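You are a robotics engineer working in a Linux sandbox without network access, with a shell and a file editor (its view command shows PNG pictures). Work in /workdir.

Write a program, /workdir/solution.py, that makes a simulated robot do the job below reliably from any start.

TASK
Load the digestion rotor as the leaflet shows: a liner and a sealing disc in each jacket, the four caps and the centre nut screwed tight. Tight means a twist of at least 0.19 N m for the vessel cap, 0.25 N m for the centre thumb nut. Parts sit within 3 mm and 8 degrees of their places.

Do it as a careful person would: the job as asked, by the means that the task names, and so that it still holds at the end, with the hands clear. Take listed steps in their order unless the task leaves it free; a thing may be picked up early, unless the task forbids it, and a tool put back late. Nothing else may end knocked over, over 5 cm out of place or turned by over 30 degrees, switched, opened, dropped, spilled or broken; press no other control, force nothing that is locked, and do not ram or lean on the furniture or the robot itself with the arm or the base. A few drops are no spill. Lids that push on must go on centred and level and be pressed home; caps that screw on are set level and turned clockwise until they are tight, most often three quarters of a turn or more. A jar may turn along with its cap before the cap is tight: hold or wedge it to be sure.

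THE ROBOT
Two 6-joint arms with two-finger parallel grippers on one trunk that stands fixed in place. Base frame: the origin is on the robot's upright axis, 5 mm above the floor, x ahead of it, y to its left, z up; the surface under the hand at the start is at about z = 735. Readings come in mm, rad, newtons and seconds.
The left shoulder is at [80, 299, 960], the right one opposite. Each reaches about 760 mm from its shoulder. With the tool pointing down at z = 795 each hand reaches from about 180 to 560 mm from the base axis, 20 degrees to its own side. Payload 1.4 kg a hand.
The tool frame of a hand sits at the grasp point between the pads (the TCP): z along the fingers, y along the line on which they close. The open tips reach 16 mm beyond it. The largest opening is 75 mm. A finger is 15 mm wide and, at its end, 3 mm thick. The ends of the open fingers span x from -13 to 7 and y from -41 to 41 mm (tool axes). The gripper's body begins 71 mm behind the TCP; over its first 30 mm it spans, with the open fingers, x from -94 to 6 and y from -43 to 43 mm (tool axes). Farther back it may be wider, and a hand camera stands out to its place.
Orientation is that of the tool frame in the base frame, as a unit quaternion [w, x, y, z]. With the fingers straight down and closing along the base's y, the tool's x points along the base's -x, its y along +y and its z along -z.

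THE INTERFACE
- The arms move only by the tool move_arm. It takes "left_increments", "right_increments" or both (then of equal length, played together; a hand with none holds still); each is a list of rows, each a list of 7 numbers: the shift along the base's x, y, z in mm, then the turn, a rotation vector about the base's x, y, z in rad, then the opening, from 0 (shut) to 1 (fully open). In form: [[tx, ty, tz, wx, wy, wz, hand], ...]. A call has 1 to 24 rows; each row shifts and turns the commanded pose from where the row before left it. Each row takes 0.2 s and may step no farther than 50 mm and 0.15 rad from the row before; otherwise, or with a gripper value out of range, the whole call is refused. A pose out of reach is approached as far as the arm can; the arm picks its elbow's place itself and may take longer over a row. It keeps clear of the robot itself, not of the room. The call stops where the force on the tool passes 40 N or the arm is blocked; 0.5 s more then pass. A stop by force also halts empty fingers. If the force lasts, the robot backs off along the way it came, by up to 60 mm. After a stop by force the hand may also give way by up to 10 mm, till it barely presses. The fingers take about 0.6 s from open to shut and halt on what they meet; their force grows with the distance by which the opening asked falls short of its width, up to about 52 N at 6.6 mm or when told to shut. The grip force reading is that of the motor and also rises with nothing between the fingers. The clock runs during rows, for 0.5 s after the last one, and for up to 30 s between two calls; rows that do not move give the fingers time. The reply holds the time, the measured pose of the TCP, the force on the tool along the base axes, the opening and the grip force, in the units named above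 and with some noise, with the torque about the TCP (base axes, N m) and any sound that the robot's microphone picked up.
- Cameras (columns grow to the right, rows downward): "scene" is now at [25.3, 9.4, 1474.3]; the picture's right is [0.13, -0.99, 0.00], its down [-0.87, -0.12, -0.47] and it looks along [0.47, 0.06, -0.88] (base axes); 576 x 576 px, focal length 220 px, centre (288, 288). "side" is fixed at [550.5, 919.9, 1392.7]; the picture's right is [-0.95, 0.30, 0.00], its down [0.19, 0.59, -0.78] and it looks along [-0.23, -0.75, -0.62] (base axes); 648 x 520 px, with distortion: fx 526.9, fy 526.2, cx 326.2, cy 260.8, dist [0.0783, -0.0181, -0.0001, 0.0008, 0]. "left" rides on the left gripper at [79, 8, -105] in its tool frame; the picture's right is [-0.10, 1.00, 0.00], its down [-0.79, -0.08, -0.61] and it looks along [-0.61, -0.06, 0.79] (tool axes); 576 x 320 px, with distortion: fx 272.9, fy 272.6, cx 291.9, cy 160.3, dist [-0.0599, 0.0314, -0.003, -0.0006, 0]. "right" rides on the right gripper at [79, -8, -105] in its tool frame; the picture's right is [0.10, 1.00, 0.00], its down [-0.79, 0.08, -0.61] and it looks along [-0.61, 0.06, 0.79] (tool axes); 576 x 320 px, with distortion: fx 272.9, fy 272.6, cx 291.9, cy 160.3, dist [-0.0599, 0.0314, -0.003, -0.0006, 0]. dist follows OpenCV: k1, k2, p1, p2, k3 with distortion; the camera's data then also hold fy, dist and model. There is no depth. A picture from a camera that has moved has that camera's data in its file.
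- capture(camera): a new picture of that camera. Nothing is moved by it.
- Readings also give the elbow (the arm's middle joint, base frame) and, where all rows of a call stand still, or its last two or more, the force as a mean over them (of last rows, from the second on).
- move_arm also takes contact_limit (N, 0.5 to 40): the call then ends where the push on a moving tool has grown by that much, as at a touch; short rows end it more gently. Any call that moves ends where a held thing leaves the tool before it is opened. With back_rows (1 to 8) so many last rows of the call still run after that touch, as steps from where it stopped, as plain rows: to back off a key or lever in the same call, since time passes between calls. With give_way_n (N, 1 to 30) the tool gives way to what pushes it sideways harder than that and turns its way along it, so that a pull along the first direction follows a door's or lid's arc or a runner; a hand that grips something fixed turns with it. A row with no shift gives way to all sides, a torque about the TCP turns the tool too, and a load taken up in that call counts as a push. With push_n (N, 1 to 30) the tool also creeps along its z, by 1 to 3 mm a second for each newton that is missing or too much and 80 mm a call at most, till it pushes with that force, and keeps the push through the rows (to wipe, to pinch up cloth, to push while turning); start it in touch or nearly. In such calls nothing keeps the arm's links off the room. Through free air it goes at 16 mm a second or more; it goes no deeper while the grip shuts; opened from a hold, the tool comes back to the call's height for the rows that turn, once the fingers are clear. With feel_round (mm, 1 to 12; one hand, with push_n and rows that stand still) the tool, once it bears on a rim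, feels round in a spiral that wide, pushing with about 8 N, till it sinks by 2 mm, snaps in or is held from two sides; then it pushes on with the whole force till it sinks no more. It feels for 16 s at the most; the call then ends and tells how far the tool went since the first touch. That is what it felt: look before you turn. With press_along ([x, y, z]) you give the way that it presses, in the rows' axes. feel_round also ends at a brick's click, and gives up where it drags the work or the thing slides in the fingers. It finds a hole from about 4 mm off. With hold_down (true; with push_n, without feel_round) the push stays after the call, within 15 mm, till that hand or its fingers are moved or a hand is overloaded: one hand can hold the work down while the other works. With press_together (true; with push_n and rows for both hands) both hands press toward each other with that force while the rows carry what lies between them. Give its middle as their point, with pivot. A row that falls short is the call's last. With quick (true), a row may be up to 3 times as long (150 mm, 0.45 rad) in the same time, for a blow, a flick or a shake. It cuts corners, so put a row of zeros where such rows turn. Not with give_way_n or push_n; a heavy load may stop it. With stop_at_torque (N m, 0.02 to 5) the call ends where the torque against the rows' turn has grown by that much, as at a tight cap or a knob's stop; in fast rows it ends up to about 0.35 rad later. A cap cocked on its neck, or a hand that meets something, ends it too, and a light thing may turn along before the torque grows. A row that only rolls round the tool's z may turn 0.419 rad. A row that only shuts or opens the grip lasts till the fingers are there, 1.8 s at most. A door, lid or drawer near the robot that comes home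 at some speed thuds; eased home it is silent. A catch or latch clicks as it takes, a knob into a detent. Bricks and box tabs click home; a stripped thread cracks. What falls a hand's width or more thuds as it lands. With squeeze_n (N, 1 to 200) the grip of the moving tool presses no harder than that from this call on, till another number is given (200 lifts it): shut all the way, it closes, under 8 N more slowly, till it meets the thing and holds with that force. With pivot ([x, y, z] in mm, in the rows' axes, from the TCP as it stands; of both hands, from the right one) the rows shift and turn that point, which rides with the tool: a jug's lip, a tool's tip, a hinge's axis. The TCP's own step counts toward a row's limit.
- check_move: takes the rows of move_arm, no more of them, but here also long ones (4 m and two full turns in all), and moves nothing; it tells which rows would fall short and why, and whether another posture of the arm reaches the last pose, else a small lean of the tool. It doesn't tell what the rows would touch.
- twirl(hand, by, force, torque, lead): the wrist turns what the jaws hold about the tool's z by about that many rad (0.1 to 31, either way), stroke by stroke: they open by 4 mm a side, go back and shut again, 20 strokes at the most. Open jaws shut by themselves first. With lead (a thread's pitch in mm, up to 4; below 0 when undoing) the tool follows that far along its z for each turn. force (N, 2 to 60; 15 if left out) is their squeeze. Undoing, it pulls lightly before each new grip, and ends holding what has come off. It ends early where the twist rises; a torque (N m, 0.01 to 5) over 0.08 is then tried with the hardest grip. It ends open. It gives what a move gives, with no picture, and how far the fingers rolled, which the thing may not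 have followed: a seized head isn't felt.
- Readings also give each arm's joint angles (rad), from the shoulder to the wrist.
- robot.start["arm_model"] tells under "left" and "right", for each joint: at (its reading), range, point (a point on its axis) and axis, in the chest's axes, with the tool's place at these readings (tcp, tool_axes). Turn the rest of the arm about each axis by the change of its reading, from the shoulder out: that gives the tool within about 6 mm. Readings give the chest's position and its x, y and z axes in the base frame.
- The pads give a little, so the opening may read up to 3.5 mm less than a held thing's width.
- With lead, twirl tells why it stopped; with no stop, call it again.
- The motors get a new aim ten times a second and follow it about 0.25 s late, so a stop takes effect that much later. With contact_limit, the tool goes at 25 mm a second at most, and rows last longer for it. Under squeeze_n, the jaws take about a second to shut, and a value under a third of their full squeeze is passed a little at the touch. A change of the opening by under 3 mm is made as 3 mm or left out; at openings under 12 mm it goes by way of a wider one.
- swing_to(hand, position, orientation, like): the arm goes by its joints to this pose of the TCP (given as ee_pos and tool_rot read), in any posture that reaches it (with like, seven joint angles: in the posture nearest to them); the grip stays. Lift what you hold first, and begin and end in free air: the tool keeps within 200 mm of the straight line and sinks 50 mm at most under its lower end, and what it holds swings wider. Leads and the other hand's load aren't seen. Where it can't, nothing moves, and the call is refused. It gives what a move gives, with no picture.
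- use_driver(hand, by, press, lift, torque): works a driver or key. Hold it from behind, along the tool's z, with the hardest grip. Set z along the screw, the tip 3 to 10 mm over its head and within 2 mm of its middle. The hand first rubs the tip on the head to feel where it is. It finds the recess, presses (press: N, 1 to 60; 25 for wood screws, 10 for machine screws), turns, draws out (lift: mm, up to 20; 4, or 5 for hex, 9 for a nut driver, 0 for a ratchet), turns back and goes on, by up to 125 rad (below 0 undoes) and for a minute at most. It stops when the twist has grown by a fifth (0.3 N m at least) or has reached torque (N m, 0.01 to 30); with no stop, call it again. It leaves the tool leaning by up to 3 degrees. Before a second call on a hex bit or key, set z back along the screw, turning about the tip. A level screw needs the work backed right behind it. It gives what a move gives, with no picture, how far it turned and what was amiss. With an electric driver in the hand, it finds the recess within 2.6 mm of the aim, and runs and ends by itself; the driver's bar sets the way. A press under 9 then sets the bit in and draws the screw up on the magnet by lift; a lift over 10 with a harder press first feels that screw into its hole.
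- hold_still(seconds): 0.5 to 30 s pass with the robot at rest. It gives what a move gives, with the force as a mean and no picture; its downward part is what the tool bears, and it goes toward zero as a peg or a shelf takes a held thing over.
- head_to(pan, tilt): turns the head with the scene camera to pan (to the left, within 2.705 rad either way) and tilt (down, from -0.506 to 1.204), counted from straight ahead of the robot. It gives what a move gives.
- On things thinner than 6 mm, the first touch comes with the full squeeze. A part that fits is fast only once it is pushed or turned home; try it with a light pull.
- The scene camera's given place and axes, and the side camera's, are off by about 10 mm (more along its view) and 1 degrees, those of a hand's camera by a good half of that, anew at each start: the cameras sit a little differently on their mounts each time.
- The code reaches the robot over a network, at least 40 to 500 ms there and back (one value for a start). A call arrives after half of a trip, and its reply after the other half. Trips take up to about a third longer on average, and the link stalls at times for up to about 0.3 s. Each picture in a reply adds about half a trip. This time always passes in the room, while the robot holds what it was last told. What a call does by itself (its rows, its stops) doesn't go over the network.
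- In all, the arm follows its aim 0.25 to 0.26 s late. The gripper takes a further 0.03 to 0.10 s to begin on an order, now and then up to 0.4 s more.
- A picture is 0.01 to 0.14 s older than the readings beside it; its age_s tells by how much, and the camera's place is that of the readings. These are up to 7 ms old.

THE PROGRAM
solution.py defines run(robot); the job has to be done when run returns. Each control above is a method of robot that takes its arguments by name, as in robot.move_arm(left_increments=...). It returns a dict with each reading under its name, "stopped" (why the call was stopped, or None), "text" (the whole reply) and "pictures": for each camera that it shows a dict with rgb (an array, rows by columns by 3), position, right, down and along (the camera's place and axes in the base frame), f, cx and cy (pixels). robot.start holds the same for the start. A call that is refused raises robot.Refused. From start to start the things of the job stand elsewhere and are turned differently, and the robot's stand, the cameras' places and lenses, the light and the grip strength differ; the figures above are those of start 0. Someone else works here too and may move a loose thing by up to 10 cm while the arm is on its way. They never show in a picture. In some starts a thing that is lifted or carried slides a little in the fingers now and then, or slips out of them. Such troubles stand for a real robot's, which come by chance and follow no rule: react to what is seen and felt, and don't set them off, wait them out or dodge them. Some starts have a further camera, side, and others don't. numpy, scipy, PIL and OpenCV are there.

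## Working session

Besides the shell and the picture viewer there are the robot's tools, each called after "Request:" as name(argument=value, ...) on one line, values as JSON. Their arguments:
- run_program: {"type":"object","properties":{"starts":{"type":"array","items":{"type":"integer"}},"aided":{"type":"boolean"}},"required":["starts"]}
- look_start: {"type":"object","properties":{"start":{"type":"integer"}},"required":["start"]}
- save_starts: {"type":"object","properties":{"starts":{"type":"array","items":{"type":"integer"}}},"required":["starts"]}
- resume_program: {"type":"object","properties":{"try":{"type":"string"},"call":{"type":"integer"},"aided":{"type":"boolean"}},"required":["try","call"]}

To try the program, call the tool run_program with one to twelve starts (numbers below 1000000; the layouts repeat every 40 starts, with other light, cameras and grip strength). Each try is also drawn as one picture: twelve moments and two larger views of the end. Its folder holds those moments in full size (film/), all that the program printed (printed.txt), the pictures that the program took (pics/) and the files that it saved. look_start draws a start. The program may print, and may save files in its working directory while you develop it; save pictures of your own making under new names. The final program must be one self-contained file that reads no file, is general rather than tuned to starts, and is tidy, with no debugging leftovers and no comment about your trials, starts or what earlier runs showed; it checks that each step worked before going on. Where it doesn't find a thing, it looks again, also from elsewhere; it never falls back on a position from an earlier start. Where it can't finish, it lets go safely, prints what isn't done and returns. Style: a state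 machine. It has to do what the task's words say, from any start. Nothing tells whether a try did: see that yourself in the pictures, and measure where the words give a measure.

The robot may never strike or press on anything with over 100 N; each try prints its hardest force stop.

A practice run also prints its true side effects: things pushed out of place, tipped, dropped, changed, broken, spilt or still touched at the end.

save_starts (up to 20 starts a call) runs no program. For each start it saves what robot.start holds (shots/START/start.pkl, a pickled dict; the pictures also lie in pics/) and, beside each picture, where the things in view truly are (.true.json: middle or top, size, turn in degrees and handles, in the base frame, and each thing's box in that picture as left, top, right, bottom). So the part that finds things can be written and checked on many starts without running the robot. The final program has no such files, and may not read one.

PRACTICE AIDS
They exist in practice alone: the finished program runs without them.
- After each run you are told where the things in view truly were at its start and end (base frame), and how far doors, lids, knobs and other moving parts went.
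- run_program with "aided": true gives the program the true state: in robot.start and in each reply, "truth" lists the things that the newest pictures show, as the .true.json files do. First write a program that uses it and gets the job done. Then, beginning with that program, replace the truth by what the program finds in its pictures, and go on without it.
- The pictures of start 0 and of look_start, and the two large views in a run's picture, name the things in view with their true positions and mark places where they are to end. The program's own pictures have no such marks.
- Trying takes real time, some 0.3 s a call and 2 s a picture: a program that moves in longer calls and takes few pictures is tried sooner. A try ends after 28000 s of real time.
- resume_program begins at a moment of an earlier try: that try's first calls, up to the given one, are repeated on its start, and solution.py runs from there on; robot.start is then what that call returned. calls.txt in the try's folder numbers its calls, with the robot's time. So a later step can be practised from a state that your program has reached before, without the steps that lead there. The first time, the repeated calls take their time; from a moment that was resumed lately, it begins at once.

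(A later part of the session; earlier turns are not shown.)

```bash
cd /workdir; wc -l src/*.py; cat src/10_geometry.py src/20_belief.py
```

```text
   201 src/10_geometry.py
   135 src/20_belief.py
   137 src/30_things.py
   279 src/40_view.py
   374 src/50_world.py
   319 src/60_plan.py
   155 src/70_arm.py
   544 src/80_job.py
  2144 total
"""Load a digestion rotor: jackets, liners, sealing discs, caps, shield and centre nut.

Lengths are in mm and angles in rad. One Kalman filter holds the places of all things together
with the errors of both arms and all cameras; it is fed with the outlines seen in each picture.
A state machine (class Job) surveys the bench, then fetches, seats and checks one part at a time.
"""
import math
from collections import Counter, namedtuple

import cv2
import numpy as np
from scipy import ndimage
from scipy.spatial.transform import Rotation

PI = math.pi
EYE = np.eye(3)
SIDES = ('left', 'right')


# ---------------------------------------------------------------- geometry

def rotm(vector):
    return cv2.Rodrigues(np.asarray(vector, float))[0]


def rotv(matrix):
    return Rotation.from_matrix(matrix).as_rotvec()


def rx(angle):
    c, s = math.cos(angle), math.sin(angle)
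    return np.array([[1, 0, 0], [0, c, -s], [0, s, c]])


def ry(angle):
    c, s = math.cos(angle), math.sin(angle)
    return np.array([[c, 0, s], [0, 1, 0], [-s, 0, c]])


def rz(angle):
    c, s = math.cos(angle), math.sin(angle)
    return np.array([[c, -s, 0], [s, c, 0], [0, 0, 1]])


def up(height):
    return np.array([0.0, 0.0, height])


def norm(vector):
    return np.sqrt(np.sum(np.square(vector), axis=-1))


def unit(vector):
    return vector / (norm(vector)[..., None] + 1e-12)


def apart(a, b):
    """Level distance between two points."""
    return math.hypot(a[0] - b[0], a[1] - b[1])


def bearing(vector):
    return math.atan2(vector[1], vector[0])


def wrap(angle, period=2 * PI):
    return (angle + period / 2) % period - period / 2


def lean(R):
    """Angle between a frame's z axis and the vertical."""
    return math.acos(max(-1.0, min(1.0, R[2, 2])))


def circle(radius, z, count):
    angles = np.arange(count) * 2 * PI / count
    return np.c_[radius * np.cos(angles), radius * np.sin(angles), np.full(count, float(z))]


def grid(*axes):
    return np.stack(np.meshgrid(*axes, indexing='ij'), -1).reshape(-1, len(axes)).astype(float)


def box_points(low, high, step):
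    points = grid(*[np.linspace(a, b, math.ceil((b - a) / step) + 1) for a, b in zip(low, high)])
    return points[((points == low) | (points == high)).any(1)]


# ---------------------------------------------------------------- the robot's build

DOWN = np.diag([-1.0, 1.0, -1.0])
ARM_BASE = {'left': np.array([60.0, 300.0, 960.0]), 'right': np.array([60.0, -300.0, 960.0])}
UPPER_ARM, FOREARM, FOREARM_BEND, WRIST_LINK = 264.0, math.hypot(245, 60), math.atan2(60, 245), 74.0
WRIST_TO_TCP = np.array([44.0, 0.0, 166.3])
JOINT_LOW = np.array([-2.58, -1.535, 0.40, -1.535, -1.535, -2.059])
JOINT_HIGH = np.array([2.58, 2.059, 3.054, 1.535, 1.535, 2.059])
FULL_GAP = 75.0
GRIP_POINT = np.array([1.5, 0.0, 10.5])
BODY_COLUMNS = ((0, 0, 60, 1500), (65, 300, 66, 1010), (65, -300, 66, 1010))     # x, y, radius and top
CHEST_PLATE = (np.array([-150.0, -445.0, 795.0]), np.array([163.0, 445.0, 860.0]))


def tool_axes(yaw, tilt):
    """Fingers down, closing level and across the yaw, and pointing forward by the tilt."""
    return rz(yaw) @ ry(-tilt) @ DOWN


def tool_yaw(R):
    return math.atan2(-R[0, 1], R[1, 1])


def link_ends(q):
    """Shoulder, elbow and the two wrist joints, from the arm's base."""
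    swing, shoulder, elbow, wrist = q[:4]
    c, s, r, h = math.cos(swing), math.sin(swing), 20.0, 0.0
    points = [(r * c, r * s, h)]
    for length, angle in ((UPPER_ARM, shoulder), (FOREARM, shoulder + elbow - FOREARM_BEND),
                          (WRIST_LINK, shoulder + elbow + wrist)):
        r, h = r + length * math.sin(angle), h + length * math.cos(angle)
        points.append((r * c, r * s, h))
    return np.array(points)


def forward(q):
    """Pose of the TCP from the arm's base."""
    R = rz(q[0]) @ ry(q[1] + q[2] + q[3] - PI) @ rx(q[4]) @ rz(q[5]) @ DOWN
    return link_ends(q)[3] + R @ WRIST_TO_TCP, R


def inverse(p, R):
    """Joint angles for a pose of the TCP from the arm's base, or None beyond the reach."""
    wrist = p - R @ WRIST_TO_TCP
    swing = bearing(wrist)
    M = rz(-swing) @ R @ DOWN
    pitch = math.atan2(M[0, 2], M[2, 2])
    r = math.hypot(wrist[0], wrist[1]) - 20 + WRIST_LINK * math.sin(pitch)
    h = wrist[2] + WRIST_LINK * math.cos(pitch)
    cosine = (r * r + h * h - UPPER_ARM ** 2 - FOREARM ** 2) / (2 * UPPER_ARM * FOREARM)
    if abs(cosine) > 1:
        return None
    bend = math.acos(cosine)
    shoulder = math.atan2(r, h) - math.atan2(FOREARM * math.sin(bend), UPPER_ARM + FOREARM * cosine)
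    elbow = bend + FOREARM_BEND
    return np.array([swing, shoulder, elbow, pitch + PI - shoulder - elbow,
                     -math.asin(max(-1.0, min(1.0, M[1, 2]))), math.atan2(M[1, 0], M[1, 1])])


def jacobian(q):
    """Shift and turn of the TCP for a turn of each joint."""
    p, R = forward(q)
    columns = []
    for step in 1e-5 * np.eye(6):
        p1, R1 = forward(q + step)
        turn = R1 @ R.T
        columns.append(np.r_[p1 - p, turn[2, 1], turn[0, 2], turn[1, 0]] / 1e-5)
    return np.array(columns).T


def joint_margin(q):
    return -1.0 if q is None else float(min((q - JOINT_LOW).min(), (JOINT_HIGH - q).min()))


def gravity_load(q):
    """Each joint's load from the arm's weight, scaled by how far that joint gives."""
    pitch = q[1] + q[2] + q[3] - PI
    wrist = -(99 + 60 * math.cos(q[4])) * math.sin(pitch)
    elbow = wrist + 2.4 * FOREARM * math.sin(q[1] + q[2] - FOREARM_BEND)
    shoulder = elbow + 3.6 * UPPER_ARM * math.sin(q[1])
    return np.array([0, shoulder, elbow, 4 * wrist, -240 * math.sin(q[4]) * math.cos(pitch), 0]) * 9.81e-3


def finger_points():
    points = []
    for z in np.r_[np.linspace(16, -55, 14), -62, -70]:
        rise = min(1.0, (16 - z) / 71)
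        front, thick = -4 - 90 * rise, 3 + 22 * rise
        for x in np.linspace(front, 7, int((7 - front) / 6) + 2):
            points += [(x, 2 * rise, z), (x, thick, z)]
        for y in np.arange(2 * rise + 5, thick - 1, 5):
            points += [(front, y, z), (7, y, z)]
    return np.array(points)


FINGER = finger_points()
GRIPPER_BODY = np.vstack([box_points((-94, -43, -85), (6, 43, -66), 9),
                          box_points((-88, -30, -200), (-14, 30, -85), 15),
                          box_points((-14, -12, -116), (75, 12, -107), 12),
                          box_points((72, -22, -132), (103, 22, -100), 12),
                          box_points((-80, -95, -200), (-8, 95, -136), 24)])
FINGER_BACK = np.array([(7, 0, 17), (7, 3, 17), (7, 7, -12), (7, 24, -52), (7, 24, -75), (7, 0, -75)], float)
FINGER_INSIDE = np.array([(7, 0, 17), (-6, 0, 17), (-19, 0, 0), (-45, 0, -36), (-90, 0, -60), (7, 0, -75)], float)
FINGER_OUTLINES = (((7, 2.3, 12), (7, 6.6, -12), 1), ((7, 7.4, -14), (7, 21.4, -48), 1),
                   ((-8.2, 0, 12), (-18, 0, 0), -1), ((-20.8, 0, -4), (-33.5, 0, -24), -1))


def hand_points(gap):
    """Points on the surface of the gripper, in the tool frame."""
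    finger = FINGER + [0, gap / 2, 0]
    return np.vstack([finger, finger * [1, -1, 1], GRIPPER_BODY])


# ---------------------------------------------------------------- what is believed

class Belief:
    """The joint covariance of all uncertain frames; each frame keeps its own mean."""

    def __init__(self):
        self.cov = np.zeros((0, 0))
        self.members = []

    def enrol(self, member, sigma):
        first = len(self.cov)
        self.cov = np.pad(self.cov, (0, len(sigma)))
        self.cov[first:, first:] = np.diag(np.square(sigma))
        self.members.append(member)
        return slice(first, first + len(sigma))

    def means(self):
        return [member.mean() for member in self.members]

    def set_means(self, means, change):
        for member, mean in zip(self.members, means):
            member.set_mean(mean, change[member.slot])


class Frame:
    """An uncertain rigid pose within a parent frame."""

    def __init__(self, belief, parent, p, R, sigma):
        self.belief, self.parent, self.p, self.R = belief, parent, np.array(p, float), R
        self.slot = belief.enrol(self, sigma)

    def parent_pose(self):
        return self.parent.pose() if self.parent else (np.zeros(3), EYE)

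    def pose(self):
        p, R = self.parent_pose()
        return p + R @ self.p, R @ self.R

    def mean(self):
        return self.p, self.R

    def set_mean(self, mean, change):
        self.p, self.R = mean[0] + change[:3], rotm(change[3:]) @ mean[1]

    def own_motions(self):
        return np.eye(6)

    def motions(self):
        """How the frame shifts at the world's origin and turns with each number of the belief."""
        total = self.parent.motions() if self.parent else np.zeros((6, len(self.belief.cov)))
        axes, own = self.parent_pose()[1], self.own_motions()
        turn = axes @ own[3:]
        total[:, self.slot] = np.vstack([axes @ own[:3] + np.cross(self.pose()[0], turn.T).T, turn])
        return total

    def loosen(self, sigma, pivot=None):
        """Allow for a shift, and a turn about the pivot, both in the parent's axes."""
        spread = np.diag(np.array(sigma, float))
        if pivot is not None:
            spread[:3, 3:] = np.cross(spread[3:, 3:].T, self.p - pivot).T
        self.belief.cov[self.slot, self.slot] += spread @ spread.T

    def put(self, parent, p, R, sigma, pivot=None):
        """Start afresh from a pose within a parent."""
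        self.parent, self.p, self.R = parent, np.array(p, float), R
        self.belief.cov[self.slot, :] = 0
        self.belief.cov[:, self.slot] = 0
        self.loosen(sigma, pivot)

    def pose_in(self, other):
        (p, R), (origin, axes) = self.pose(), other.pose()
        return (p - origin) @ axes, axes.T @ R


class Tool(Frame):
    """The true TCP. Each joint is off its reading by an offset, sag, play and a local remainder."""
    SIGMA = np.array([[12, 12, 12, 50, 50, 50], [0, 1.2, 1.5, 2.5, 3, 0],
                      [1.5, .8, .8, 1, 1, 1], [1, 1, 1.2, 2.5, 2.5, 2.5]]) * 1e-3
    USUAL = np.array([[0, 0, 0, 0, 0, 0], [0, .6, .5, 2, 3.5, 0],
                      [-2.5, -1, -.5, -.5, -1, -.6], [0, 0, 0, 0, 0, 0]]) * 1e-3

    def __init__(self, belief, side, q):
        self.side, self.errors, self.q, self.play, self.gap = side, self.USUAL.copy(), q, np.zeros(6), FULL_GAP
        base = Frame(belief, None, ARM_BASE[side], EYE, [3, 3, 3, .006, .006, .003])
        super().__init__(belief, base, *forward(q), self.SIGMA.ravel())
        self.move(q, self.play)
        self.barred = []    # joint angles that the arm was stopped from reaching

    @staticmethod
    def causes(q, play):
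        return np.array([np.ones(6), gravity_load(q), play, np.ones(6)])

    def true_angles(self, q, play):
        return q + (self.errors * self.causes(q, play)).sum(0)

    def move(self, q, play):
        """Take new readings; the local remainder fades as the arm goes elsewhere."""
        kept = math.exp(-norm(q - self.q) / 1.5)
        rest = slice(self.slot.stop - 6, self.slot.stop)
        self.belief.cov[rest, :] *= kept
        self.belief.cov[:, rest] *= kept
        self.belief.cov[rest, rest] += np.diag((1 - kept ** 2) * self.SIGMA[3] ** 2)
        self.q, self.play = q, play
        self.set_mean(self.errors * [[1], [1], [1], [kept]], np.zeros(24))

    def mean(self):
        return self.errors

    def set_mean(self, mean, change):
        self.errors = mean + change.reshape(4, 6)
        self.p, self.R = forward(self.true_angles(self.q, self.play))

    def own_motions(self):
        joints = jacobian(self.true_angles(self.q, self.play))
        return np.hstack([joints * cause for cause in self.causes(self.q, self.play)])

    def trouble_at(self, q):
        """About how often the arm was stopped on its way to such joint angles."""
        return sum(math.exp(-(norm(q - barred) / 0.3) ** 2) for barred in self.barred)

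    def pose_at(self, q):
        """Where the TCP would truly be at these readings."""
        (origin, axes), (p, R) = self.parent_pose(), forward(self.true_angles(q, np.zeros(6)))
        return origin + axes @ p, axes @ R

    def solve(self, p, R):
        """The readings at which the TCP truly has this pose, or None."""
        origin, axes = self.parent_pose()
        angles = inverse((p - origin) @ axes, axes.T @ R)
        if angles is None:
            return None
        q = angles - self.errors[0]
        return q + angles - self.true_angles(q, np.zeros(6))
```

```bash
cd /workdir; cat src/30_things.py src/40_view.py
```

```text
# ---------------------------------------------------------------- the things of the job

OTHER, WHITE, OCHRE, RED, BLUE, NAVY, BLACK, STEEL = range(8)
END, WALL, BORE = range(3)
HEX_NORMALS = circle(1, 0, 6)[:3, :2]


class Solid:
    """A round or six-sided prism along z. The bevels are those of its foot, its top and its bore's mouth."""

    def __init__(self, colour, radius, bottom, top, bore=0.0, bevels=(0, 0, 0), six_sided=False, at=(0, 0)):
        self.colour, self.radius, self.bottom, self.top = colour, radius, bottom, top
        self.bore, self.six_sided, self.at = bore, six_sided, np.array([at[0], at[1], 0.0])
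        if six_sided:
            outward, slide = np.repeat(circle(1, 0, 6), 6, 0), np.tile(np.linspace(-.45, .45, 6), 6)[:, None]
        else:
            outward, slide = circle(1, 0, 72 if radius > 40 else 28 if radius > 11 else 12), 0
        along = np.cross(up(1), outward)
        rims = [(radius, bottom, 1, -1, bevels[0]), (radius, top, 1, 1, bevels[1])]
        rims += [(bore, bottom, -1, -1, 0), (bore, top, -1, 1, bevels[2])] if bore else []
        self.corners = np.vstack([r * (outward + slide * along) + up(z) for r, z, _, _, _ in rims])
        self.wall_cuts = np.vstack([bevel * out * outward for _, _, out, _, bevel in rims])
        self.end_cuts = np.repeat([up(bevel * end) for _, _, _, end, bevel in rims], len(outward), 0)
        self.tangents = np.tile(along, (len(rims), 1))

    def crossing(self, eye, rays, radius):
        """Where rays enter and leave the endless prism of this radius."""
        if self.six_sided:
            start, rate = HEX_NORMALS @ eye[:2], rays[:, :2] @ HEX_NORMALS.T + 1e-12
            a, b = (-radius - start) / rate, (radius - start) / rate
            return np.minimum(a, b).max(1), np.maximum(a, b).min(1)
        a, b = rays[:, 0] ** 2 + rays[:, 1] ** 2 + 1e-12, rays[:, :2] @ eye[:2]
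        square = b * b - a * (eye[:2] @ eye[:2] - radius ** 2)
        root = np.sqrt(np.maximum(square, 0))
        return np.where(square > 0, (-b - root) / a, np.inf), np.where(square > 0, (root - b) / a, -np.inf)

    def hit(self, eye, rays):
        """Distance along each ray and the face that it meets."""
        eye = eye - self.at
        a, b = (self.bottom - eye[2]) / (rays[:, 2] + 1e-12), (self.top - eye[2]) / (rays[:, 2] + 1e-12)
        near, far = np.minimum(a, b), np.maximum(a, b)
        enter, leave = self.crossing(eye, rays, self.radius)
        distance, face = np.maximum(near, enter), np.where(enter > near, WALL, END)
        if self.bore:
            bore_enter, bore_leave = self.crossing(eye, rays, self.bore)
            within = (bore_enter < distance) & (distance < bore_leave)
            distance, face = np.where(within, bore_leave, distance), np.where(within, BORE, face)
        return np.where((distance < np.minimum(far, leave)) & (distance > 0), distance, np.inf), face

    def outline(self, eye):
        """Points on the rims and sides as seen from the eye, without and with the bevels, and their tangents."""
        eye = eye - self.at
        facing_wall, facing_end = (((eye - self.corners) * cuts).sum(1) for cuts in (self.wall_cuts, self.end_cuts))
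        on_end = (facing_wall * facing_end < 0) & (abs(facing_wall) > abs(facing_end))
        rims = self.corners - np.where(on_end[:, None], self.wall_cuts, self.end_cuts)
        if self.six_sided:
            angles, radius = (np.arange(6) + .5) * PI / 3, self.radius / math.cos(PI / 6)
        else:
            half = math.acos(min(1.0, self.radius / max(1e-6, math.hypot(eye[0], eye[1]))))
            angles, radius = bearing(eye) + np.array([-half, half]), self.radius
        count = int(np.clip((self.top - self.bottom) / 3, 2, 14))
        angle, z = grid(angles, self.bottom + (self.top - self.bottom) * (np.arange(count) + .5) / count).T
        sides = np.c_[radius * np.cos(angle), radius * np.sin(angle), z]
        return (np.vstack([self.corners, sides]) + self.at, np.vstack([rims, sides]) + self.at,
                np.vstack([self.tangents, np.tile(up(1), (len(z), 1))]))


SOCKETS = np.array([(39.0, 39.0, 0), (-39.0, 39.0, 0), (-39.0, -39.0, 0), (39.0, -39.0, 0)])
ROTOR_SOLIDS = [Solid(WHITE, 88, 3.6, 16, 0, (0, 2, 0)), Solid(WHITE, 10.1, 16, 124.8), Solid(STEEL, 4.5, 124.8, 161.3)] + \
               [Solid(NAVY, 23, 16, 31.8, 17.9, (0, 0, 2), True, socket) for socket in SOCKETS]

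# body: the prism that a search looks for; grip and width: where the fingers take the part;
# entry and seat: height of its foot over the bench where it first meets its place, and where it rests.
Kind = namedtuple('Kind', 'name count height radius body solids grip width entry seat')
ROTOR = Kind('rotor', 1, 162, 88, ROTOR_SOLIDS[0], ROTOR_SOLIDS, 0, 0, 0, 0)
JACKET = Kind('jacket', 4, 80, 20, Solid(OCHRE, 19, 0, 80),
              [Solid(OCHRE, 17.7, 0, 17.8, six_sided=True), Solid(OCHRE, 18.75, 17.8, 80, 14.6, (0, 0, 1.2))],
              70, 36.5, 32, 16)
LINER = Kind('liner', 4, 72, 17.3, Solid(WHITE, 14.8, 0, 72),
             [Solid(WHITE, 14.55, 0, 62, 11.45, (0.6, 0, 0)), Solid(WHITE, 17.3, 62, 72, 11.45, (0, 0.2, 1.4)),
              Solid(WHITE, 11.5, 0, 4)], 68, 33, 96, 34)
DISC = Kind('sealing disc', 4, 18, 16.5, Solid(RED, 16.5, 9.5, 18),
            [Solid(WHITE, 11.3, 0, 9.5, 0, (1.4, 0, 0)), Solid(RED, 16.5, 9.5, 18, 0, (0, 0.6, 0))],
            17, 31.7, 106, 96.5)
CAP = Kind('cap', 4, 38, 24.5, Solid(BLUE, 24, 0, 38),
           [Solid(BLUE, 24.35, 0, 38, 18.5, (1.4, 1.9, 0)), Solid(BLUE, 20, 31, 37.9)], 31, 47.5, 114.5, 94)
SHIELD = Kind('shield', 1, 24, 76, Solid(OCHRE, 76, 0, 6),
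              [Solid(OCHRE, 76, 0, 6.2, 0, (0, 0.5, 0)), Solid(WHITE, 19.1, 6.2, 24.2, 5.25, (0, 0.7, 0.4))],
              16, 37.2, 162, 125)
NUT = Kind('centre nut', 1, 24, 19, Solid(BLACK, 19, 6, 24),
           [Solid(BLACK, 8, 0, 6), Solid(BLACK, 19, 6, 24, 5.1, (0, 0.6, 0.2))], 15, 36.5, 162, 157)
LEAFLET_ORDER = (JACKET, LINER, DISC, CAP, SHIELD, NUT)


class Thing(Frame):
    """The rotor or a part. Its parent is the bench, the thing that it sits on or the tool that holds it."""

    def __init__(self, belief, kind):
        super().__init__(belief, None, np.zeros(3), EYE, np.zeros(6))
        self.kind = kind
        self.support = 0.0      # share of its outline that the last picture of it confirmed
        self.seen_in = None     # the last picture that confirmed it
        self.certain = False    # seen too well to be something else
        self.flats_known = False

    def centre(self):
        p, R = self.pose()
        return p + R[:, 2] * self.kind.height / 2

    def bound(self):
        return math.hypot(self.kind.radius, self.kind.height / 2) + 1

    def rides_on(self, base):
        return self is base or isinstance(self.parent, Thing) and self.parent.rides_on(base)

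    def upright(self):
        return lean(self.pose()[1]) < 0.3


def cast(things, eye, rays):
    """For each ray the distance, colour and face of what it meets first."""
    nearest, colour, face = np.full(len(rays), np.inf), np.full(len(rays), OTHER), np.full(len(rays), END)
    for thing in things:
        offset = thing.centre() - eye
        close = np.flatnonzero(offset @ offset - (rays @ offset) ** 2 < thing.bound() ** 2)
        if not len(close):
            continue
        p, R = thing.pose()
        local_eye, local_rays = (eye - p) @ R, rays[close] @ R
        for solid in thing.kind.solids:
            distance, met = solid.hit(local_eye, local_rays)
            first = distance < nearest[close]
            index = close[first]
            nearest[index], colour[index], face[index] = distance[first], solid.colour, met[first]
    return nearest, colour, face


# ---------------------------------------------------------------- pictures

def ramp(value, low, high):
    return np.clip((value - low) / (high - low), 0, 1)


def picture_pose(picture):
    axes = np.array([picture['right'], picture['down'], picture['along']]).T
    return np.array(picture['position'], float), Rotation.from_matrix(axes).as_matrix()


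class View:
    """A picture with its lens, its camera's frame, and how well each pixel matches each colour."""

    def __init__(self, picture, camera, tools, bench_z):
        self.camera = camera
        self.raw = np.asarray(picture['rgb'])
        self.height, self.width = self.raw.shape[:2]
        self.focal = np.array([picture['f'], picture.get('fy', picture['f'])])
        self.middle = np.array([picture['cx'], picture['cy']]) - 0.5
        self.distortion = np.array(picture.get('dist', np.zeros(5)), float)
        self.eye, self.axes = camera.pose()
        self.tools = tools
        self.mask_robot()
        self.rgb = self.balanced(bench_z)
        self.likeness = self.classify(cv2.GaussianBlur(self.rgb, (0, 0), 0.6))

    def project(self, points):
        local = (points - self.eye) @ self.axes
        depth = np.maximum(local[..., 2], 1e-3)
        x, y = np.clip(local[..., 0] / depth, -20, 20), np.clip(local[..., 1] / depth, -20, 20)
        k1, k2, p1, p2, k3 = self.distortion
        r2 = np.minimum(x * x + y * y, 2.0)
        gain = 1 + r2 * (k1 + r2 * (k2 + r2 * k3)) + 2 * p1 * y + 2 * p2 * x
        return np.stack([x * gain + p2 * r2, y * gain + p1 * r2], -1) * self.focal + self.middle

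    def rays(self, pixels):
        level = (np.asarray(pixels, float).reshape(-1, 1, 2) - self.middle) / self.focal
        level = cv2.undistortPoints(level, EYE, self.distortion).reshape(-1, 2)
        return unit(np.c_[level, np.ones(len(level))] @ self.axes.T)

    @staticmethod
    def sample(image, pixels, beyond=0.0):
        flat = np.clip(pixels, -9, 9999).astype(np.float32).reshape(-1, 2)
        sheet = np.resize(flat, (len(flat) // 512 + 1, 512, 2))
        values = cv2.remap(image, sheet, None, cv2.INTER_LINEAR, borderValue=beyond)
        return values.reshape((-1,) + image.shape[2:])[:len(flat)].reshape(pixels.shape[:-1] + image.shape[2:])

    def mm_per_pixel(self, points):
        return norm(points - self.eye) / self.focal[0]

    def paint(self, mask, points, hull=True):
        points = points[(points - self.eye) @ self.axes[:, 2] > 15]
        if len(points) > 2:
            pixels = self.project(points).round().astype(np.int32)
            cv2.fillPoly(mask, [cv2.convexHull(pixels) if hull else pixels], 1.0)

    def mask_robot(self):
        """Mark where the robot hides the bench (hidden) and where it hides a held part (covered)."""
        hidden, covered = np.zeros((2, self.height, self.width), np.float32)
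        self.paint(hidden, box_points(*CHEST_PLATE, 40) + [10, 0, 0])
        dark = cv2.blur(self.raw[..., 1], (3, 3)) < 0.7 * np.median(self.raw[..., 1])
        hidden = cv2.morphologyEx(hidden * dark, cv2.MORPH_OPEN, np.ones((17, 17)))
        for tool in self.tools:
            p, R = tool.pose()
            for sign in (1, -1):
                back, inside = [(face + [0, tool.gap / 2, 0]) * [1, sign, 1] @ R.T + p
                                for face in (FINGER_BACK, FINGER_INSIDE)]
                if tool is self.camera.parent:
                    self.paint(covered, back, False)
                    self.paint(hidden, inside, False)
                else:
                    self.paint(hidden, np.vstack([back, inside]))
            if tool is self.camera.parent:
                self.paint(covered, box_points((-20, -45, -90), (7, 45, -58), 20) @ R.T + p)
                continue
            self.paint(hidden, GRIPPER_BODY @ R.T + p)
            joints = link_ends(tool.q) + ARM_BASE[tool.side]
            ball = 48 * unit(box_points((-1, -1, -1), (1, 1, 1), 1))
            for a, b in zip(joints, joints[1:]):
                self.paint(hidden, np.vstack([ball + a + (b - a) * share for share in np.linspace(0, 1, 5)]))
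        self.covered = cv2.dilate(covered, np.ones((3, 3)))
        self.hidden = cv2.dilate(np.maximum(hidden, covered), np.ones((7, 7)))
        for mask in (self.covered, self.hidden):
            mask[:4], mask[-4:], mask[:, :4], mask[:, -4:] = 1, 1, 1, 1

    def balanced(self, bench_z):
        """The picture with its brightness and colour cast set by the bench top."""
        rgb, bench = self.raw.astype(np.float32), np.array([100, 112, 122], np.float32)
        pixels = grid(np.arange(6, self.width, 6), np.arange(6, self.height, 6))
        rays = self.rays(pixels)
        spots = self.eye + rays * ((bench_z - self.eye[2]) / np.minimum(rays[:, 2], -1e-3))[:, None]
        colours = self.sample(rgb, pixels) + 1
        blueness = np.log(colours[:, 2] / colours[:, 0])
        plain = (abs(spots[:, 0] - 480) < 320) & (abs(spots[:, 1]) < 750) & (abs(blueness - 0.2) < 0.17) & \
                (colours[:, 1] > 45) & (colours[:, 1] < 185) & (self.sample(self.hidden, pixels) < 0.5)
        if plain.sum() < 40:
            return rgb
        level = np.percentile(colours[plain, 1], 40)
        tint = np.median(colours[plain] / colours[plain, 1:2], 0)
        return rgb * (np.clip(bench / bench[1] / tint, 0.88, 1.14) * np.clip(108 / level, 0.6, 1.8)).astype(np.float32)

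    @staticmethod
    def classify(rgb):
        red, green, blue = np.log(rgb + 6).transpose(2, 0, 1)
        warmth, redness, light = red - blue, red - green, rgb[..., 1]
        grey = ramp(warmth, -0.17, -0.09) * ramp(warmth, 0.30, 0.18)
        reddish = ramp(redness - 0.62 * warmth, -0.03, 0.08)
        likeness = {WHITE: grey * ramp(light, 70, 115),
                    OCHRE: ramp(warmth, 0.22, 0.45) * ramp(redness, 0.03, 0.12) * (1 - reddish),
                    RED: ramp(redness, 0.15, 0.4) * reddish,
                    BLUE: ramp(warmth, -0.40, -0.62),
                    NAVY: ramp(warmth, -0.28, -0.45),
                    BLACK: ramp(light, 98, 74) * ramp(abs(warmth), 0.22, 0.12)}
        likeness[STEEL] = grey
        return {colour: np.ascontiguousarray(image, np.float32) for colour, image in likeness.items()}

    def mask_of(self, things, margin):
        """The pixels that the robot or these things account for."""
        mask = self.hidden.copy()
        for thing in things:
            p, R = thing.pose()
            for solid in thing.kind.solids:
                ends = (solid.bottom - margin / 2, solid.top + margin / 2)
                self.paint(mask, np.vstack([circle(solid.radius + margin, z, 16) + solid.at for z in ends]) @ R.T + p)
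        return mask

    def shows(self, colour, points, mask):
        """Mean likeness over the last axis of the points, and the share of them that is not masked."""
        pixels = self.project(points)
        clear = 1 - self.sample(mask, pixels, 1.0)
        return (self.sample(self.likeness[colour], pixels) * clear).sum(-1) / (clear.sum(-1) + 0.5), clear.mean(-1)

    def match(self, kind, feet, axes, mask):
        """How much it looks as if a part had its foot and its axis so, for many such poses."""
        body = kind.body
        sight = feet + axes * (body.bottom + body.top) / 2 - self.eye
        across = unit(np.cross(axes, sight))
        away = np.cross(across, axes) * -np.sign((sight * axes).sum(-1, keepdims=True) + 1e-9)
        levels = np.linspace(body.bottom + 1, body.top - 1, 4)
        inner = np.vstack([circle(0.75 * body.radius, z, 8) for z in levels])
        arc = circle(1, 0, 8)[1:4]
        rim = np.vstack([np.tile([(1, 0, 0), (-1, 0, 0)], (4, 1)), arc, -arc])
        rim_levels = np.r_[np.repeat(levels, 2), [body.top + 3] * 3, [body.bottom - 3] * 3]
        frames = np.stack([across, away, axes + 0 * across], 1)
        radius = body.radius + np.maximum(4, 2 * norm(sight) / self.focal[0])
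        outer = rim * radius[:, None, None] + rim_levels[:, None] * up(1)
        filled, visible = self.shows(body.colour, feet[:, None] + inner @ frames, mask)
        spilt, _ = self.shows(body.colour, feet[:, None] + outer @ frames, mask)
        return (filled - 0.8 * spilt) * ramp(visible, 0.15, 0.6)


class Outline:
    """Points on the visible edges of a frame, and where a view shows these edges."""

    def __init__(self, view, frame, points, tangents, colours, darker):
        self.view, self.frame, self.points, self.tangents = view, frame, points, tangents
        self.colours, self.darker = colours, darker
        self.found, self.normals, self.trust = np.zeros((len(points), 2)), None, np.zeros(len(points))

    @staticmethod
    def trace(view, frame, points, tangents):
        p, R = frame.pose()
        placed = points @ R.T + p
        pixels = view.project(placed)
        along = unit(view.project(placed + 0.2 * tangents @ R.T) - pixels)
        return placed, pixels, np.c_[along[:, 1], -along[:, 0]]

    @classmethod
    def of_thing(cls, view, thing, scene):
        """The outline of a thing together with all that sits on it."""
        pieces = []
        for member in (other for other in scene if other.rides_on(thing)):
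            (p, R), (at, axes) = member.pose(), member.pose_in(thing)
            for solid in member.kind.solids:
                corners, points, tangents = solid.outline((view.eye - p) @ R)
                pieces.append((corners @ axes.T + at, points @ axes.T + at, tangents @ axes.T))
        corners, points, tangents = (np.vstack(column) for column in zip(*pieces))
        placed, pixels, normals = cls.trace(view, thing, corners, tangents)
        mask = view.covered if thing.parent is view.camera.parent else view.hidden
        index = np.flatnonzero(view.sample(mask, pixels, 1.0) < 0.5)
        if not len(index):
            return cls(view, thing, points[index], tangents[index], np.zeros((0, 2), int), np.zeros(0))
        probes = pixels[index, None] + np.array([-2, -0.3, 0.3, 2])[:, None] * normals[index, None]
        depth, colour, face = (column.reshape(-1, 4) for column in cast(scene, view.eye, view.rays(probes)))
        nearer, slack = norm(placed[index] - view.eye)[:, None] - depth[:, 1:3], 2 + 2 * view.mm_per_pixel(placed[index])
        bore, alike = face == BORE, colour[:, :-1] == colour[:, 1:]
        darker = (bore[:, 2:].all(1) * 1.0 - bore[:, :2].all(1)) * (bore[:, 1] != bore[:, 2]) * alike[:, 1]
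        clean = ((alike == [True, False, True]).all(1) | (darker != 0)) & (nearer.max(1) < 9 + slack) & (nearer.min(1) < slack)
        return cls(view, thing, points[index[clean]], tangents[index[clean]], colour[clean, 1:3], darker[clean])

    @classmethod
    def of_fingers(cls, view, tool):
        points, tangents, outward = [], [], []
        for sign in (1, -1):
            for a, b, side in FINGER_OUTLINES:
                line = (np.linspace(a, b, 10) + [0, tool.gap / 2, 0]) * [1, sign, 1]
                points.append(line)
                tangents.append(np.tile(unit(line[1] - line[0]), (10, 1)))
                outward.append(np.tile([0, sign * side, 0], (10, 1)))
        points, tangents = np.vstack(points), np.vstack(tangents)
        _, pixels, normals = cls.trace(view, tool, points, tangents)
        beside = cls.trace(view, tool, points + np.vstack(outward), tangents)[1]
        leaving = ((beside - pixels) * normals).sum(1) > 0
        colours = np.where(leaving[:, None], [BLACK, OTHER], [OTHER, BLACK])
        return cls(view, tool, points, tangents, colours, np.where(leaving, -1.0, 1.0))

    def quality(self, step, before, after):
        """How well a step in colour between two pixels suits each edge; the edges run along the first axis."""
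        like = np.zeros((2, 2) + before.shape[:-1])
        for side in (0, 1):
            for colour in set(self.colours[:, side]) - {OTHER}:
                rows = self.colours[:, side] == colour
                like[side][:, rows] = self.view.sample(self.view.likeness[colour], np.array([before[rows], after[rows]]))
        first, second = self.colours[:, :1], self.colours[:, 1:]
        fits_before = np.where(first == OTHER, 1 - 0.75 * like[1, 0], 0.15 + 0.85 * like[0, 0])
        fits_after = np.where(second == OTHER, 1 - 0.75 * like[0, 1], 0.15 + 0.85 * like[1, 1])
        fits = np.where(first == second, 0.6 * np.maximum(fits_before, fits_after), fits_before * fits_after)
        return ramp(norm(step), 0.35, 1.6) * fits * (self.darker[:, None] * step.sum(-1) <= 0)

    def scan(self, shifts, blur):
        """How well the outline suits the view, give or take so many pixels, after each of these shifts."""
        view = self.view
        placed, _, normals = self.trace(view, self.frame, self.points, self.tangents)
        pixels = view.project(placed[:, None] + shifts)
        before, after = pixels - blur * normals[:, None], pixels + blur * normals[:, None]
        step = np.sqrt(view.sample(view.rgb, after) + 10) - np.sqrt(view.sample(view.rgb, before) + 10)
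        return self.quality(step, before, after).mean(0)

    def search(self, reach):
        """Look across each edge, this many pixels either way, for the step between its two colours."""
        view = self.view
        _, pixels, normals = self.trace(view, self.frame, self.points, self.tangents)
        offsets = np.arange(-reach - 2.5, reach + 2.51, 0.5)
        lines = pixels[:, None] + offsets[:, None] * normals[:, None]
        along = np.c_[-normals[:, 1], normals[:, 0]][:, None]
        profile = np.sqrt(sum(view.sample(view.rgb, lines + k * along) for k in (-1, 0, 1)) / 3 + 10)
        step = profile[:, 6:-2] - profile[:, 2:-6]
        strength = norm(step)
        quality = self.quality(step, lines[:, :-8], lines[:, 8:])[:, 1:-1]
        quality *= (strength[:, 1:-1] >= strength[:, 2:]) & (strength[:, 1:-1] > strength[:, :-2])
        offsets = offsets[5:-5]
        best = (quality * np.sqrt(np.minimum(strength[:, 1:-1], 4)) * np.exp(-0.5 * (offsets / reach) ** 2)).argmax(1)
        rows = np.arange(len(best))
        a, b, c = (strength[rows, best + k] for k in range(3))
        shift = offsets[best] + np.clip(0.25 * (a - c) / np.minimum(a - 2 * b + c, -1e-6), -0.25, 0.25)
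        self.found, self.normals = pixels + shift[:, None] * normals, normals
        self.trust = ramp(quality[rows, best], 0.05, 0.5)

    def misses(self):
        p, R = self.frame.pose()
        return ((self.found - self.view.project(self.points @ R.T + p)) * self.normals).sum(1)

    def slopes(self):
        """How far each edge moves in the picture with a shift or turn of the frame against the camera."""
        p, R = self.frame.pose()
        placed = self.points @ R.T + p
        moved = self.view.project(placed[:, None] + 0.01 * EYE) - self.view.project(placed)[:, None]
        by_shift = (moved * self.normals[:, None]).sum(-1) / 0.01
        return np.c_[by_shift, np.cross(placed, by_shift)]

    def support(self):
        """The share of the outline that the view bears out."""
        return float(np.mean(np.minimum(1, 2.5 * self.trust) * ramp(abs(self.misses()), 1.8, 0.9)))

    def correct(self, prior, change, tolerance):
        """One round of the iterated Kalman update. Returns the change from the prior and the new covariance."""
        belief, view = self.frame.belief, self.view
        misses, slopes = self.misses(), self.slopes()
        weights = self.trust / (1 + (misses / tolerance) ** 2) ** 2
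        weights = weights / (0.45 ** 2 * (1 + weights.sum() / 15))
        relative = self.frame.motions() - view.camera.motions()
        information, spread = slopes.T * weights @ slopes, belief.cov @ relative.T
        gain = spread @ np.linalg.inv(np.eye(6) + information @ relative @ spread)
        change = gain @ (slopes.T @ (weights * misses) + information @ relative @ change)
        belief.set_means(prior, change)
        view.eye, view.axes = view.camera.pose()
        learnt = gain @ information @ spread.T
        return change, belief.cov - (learnt + learnt.T) / 2
```

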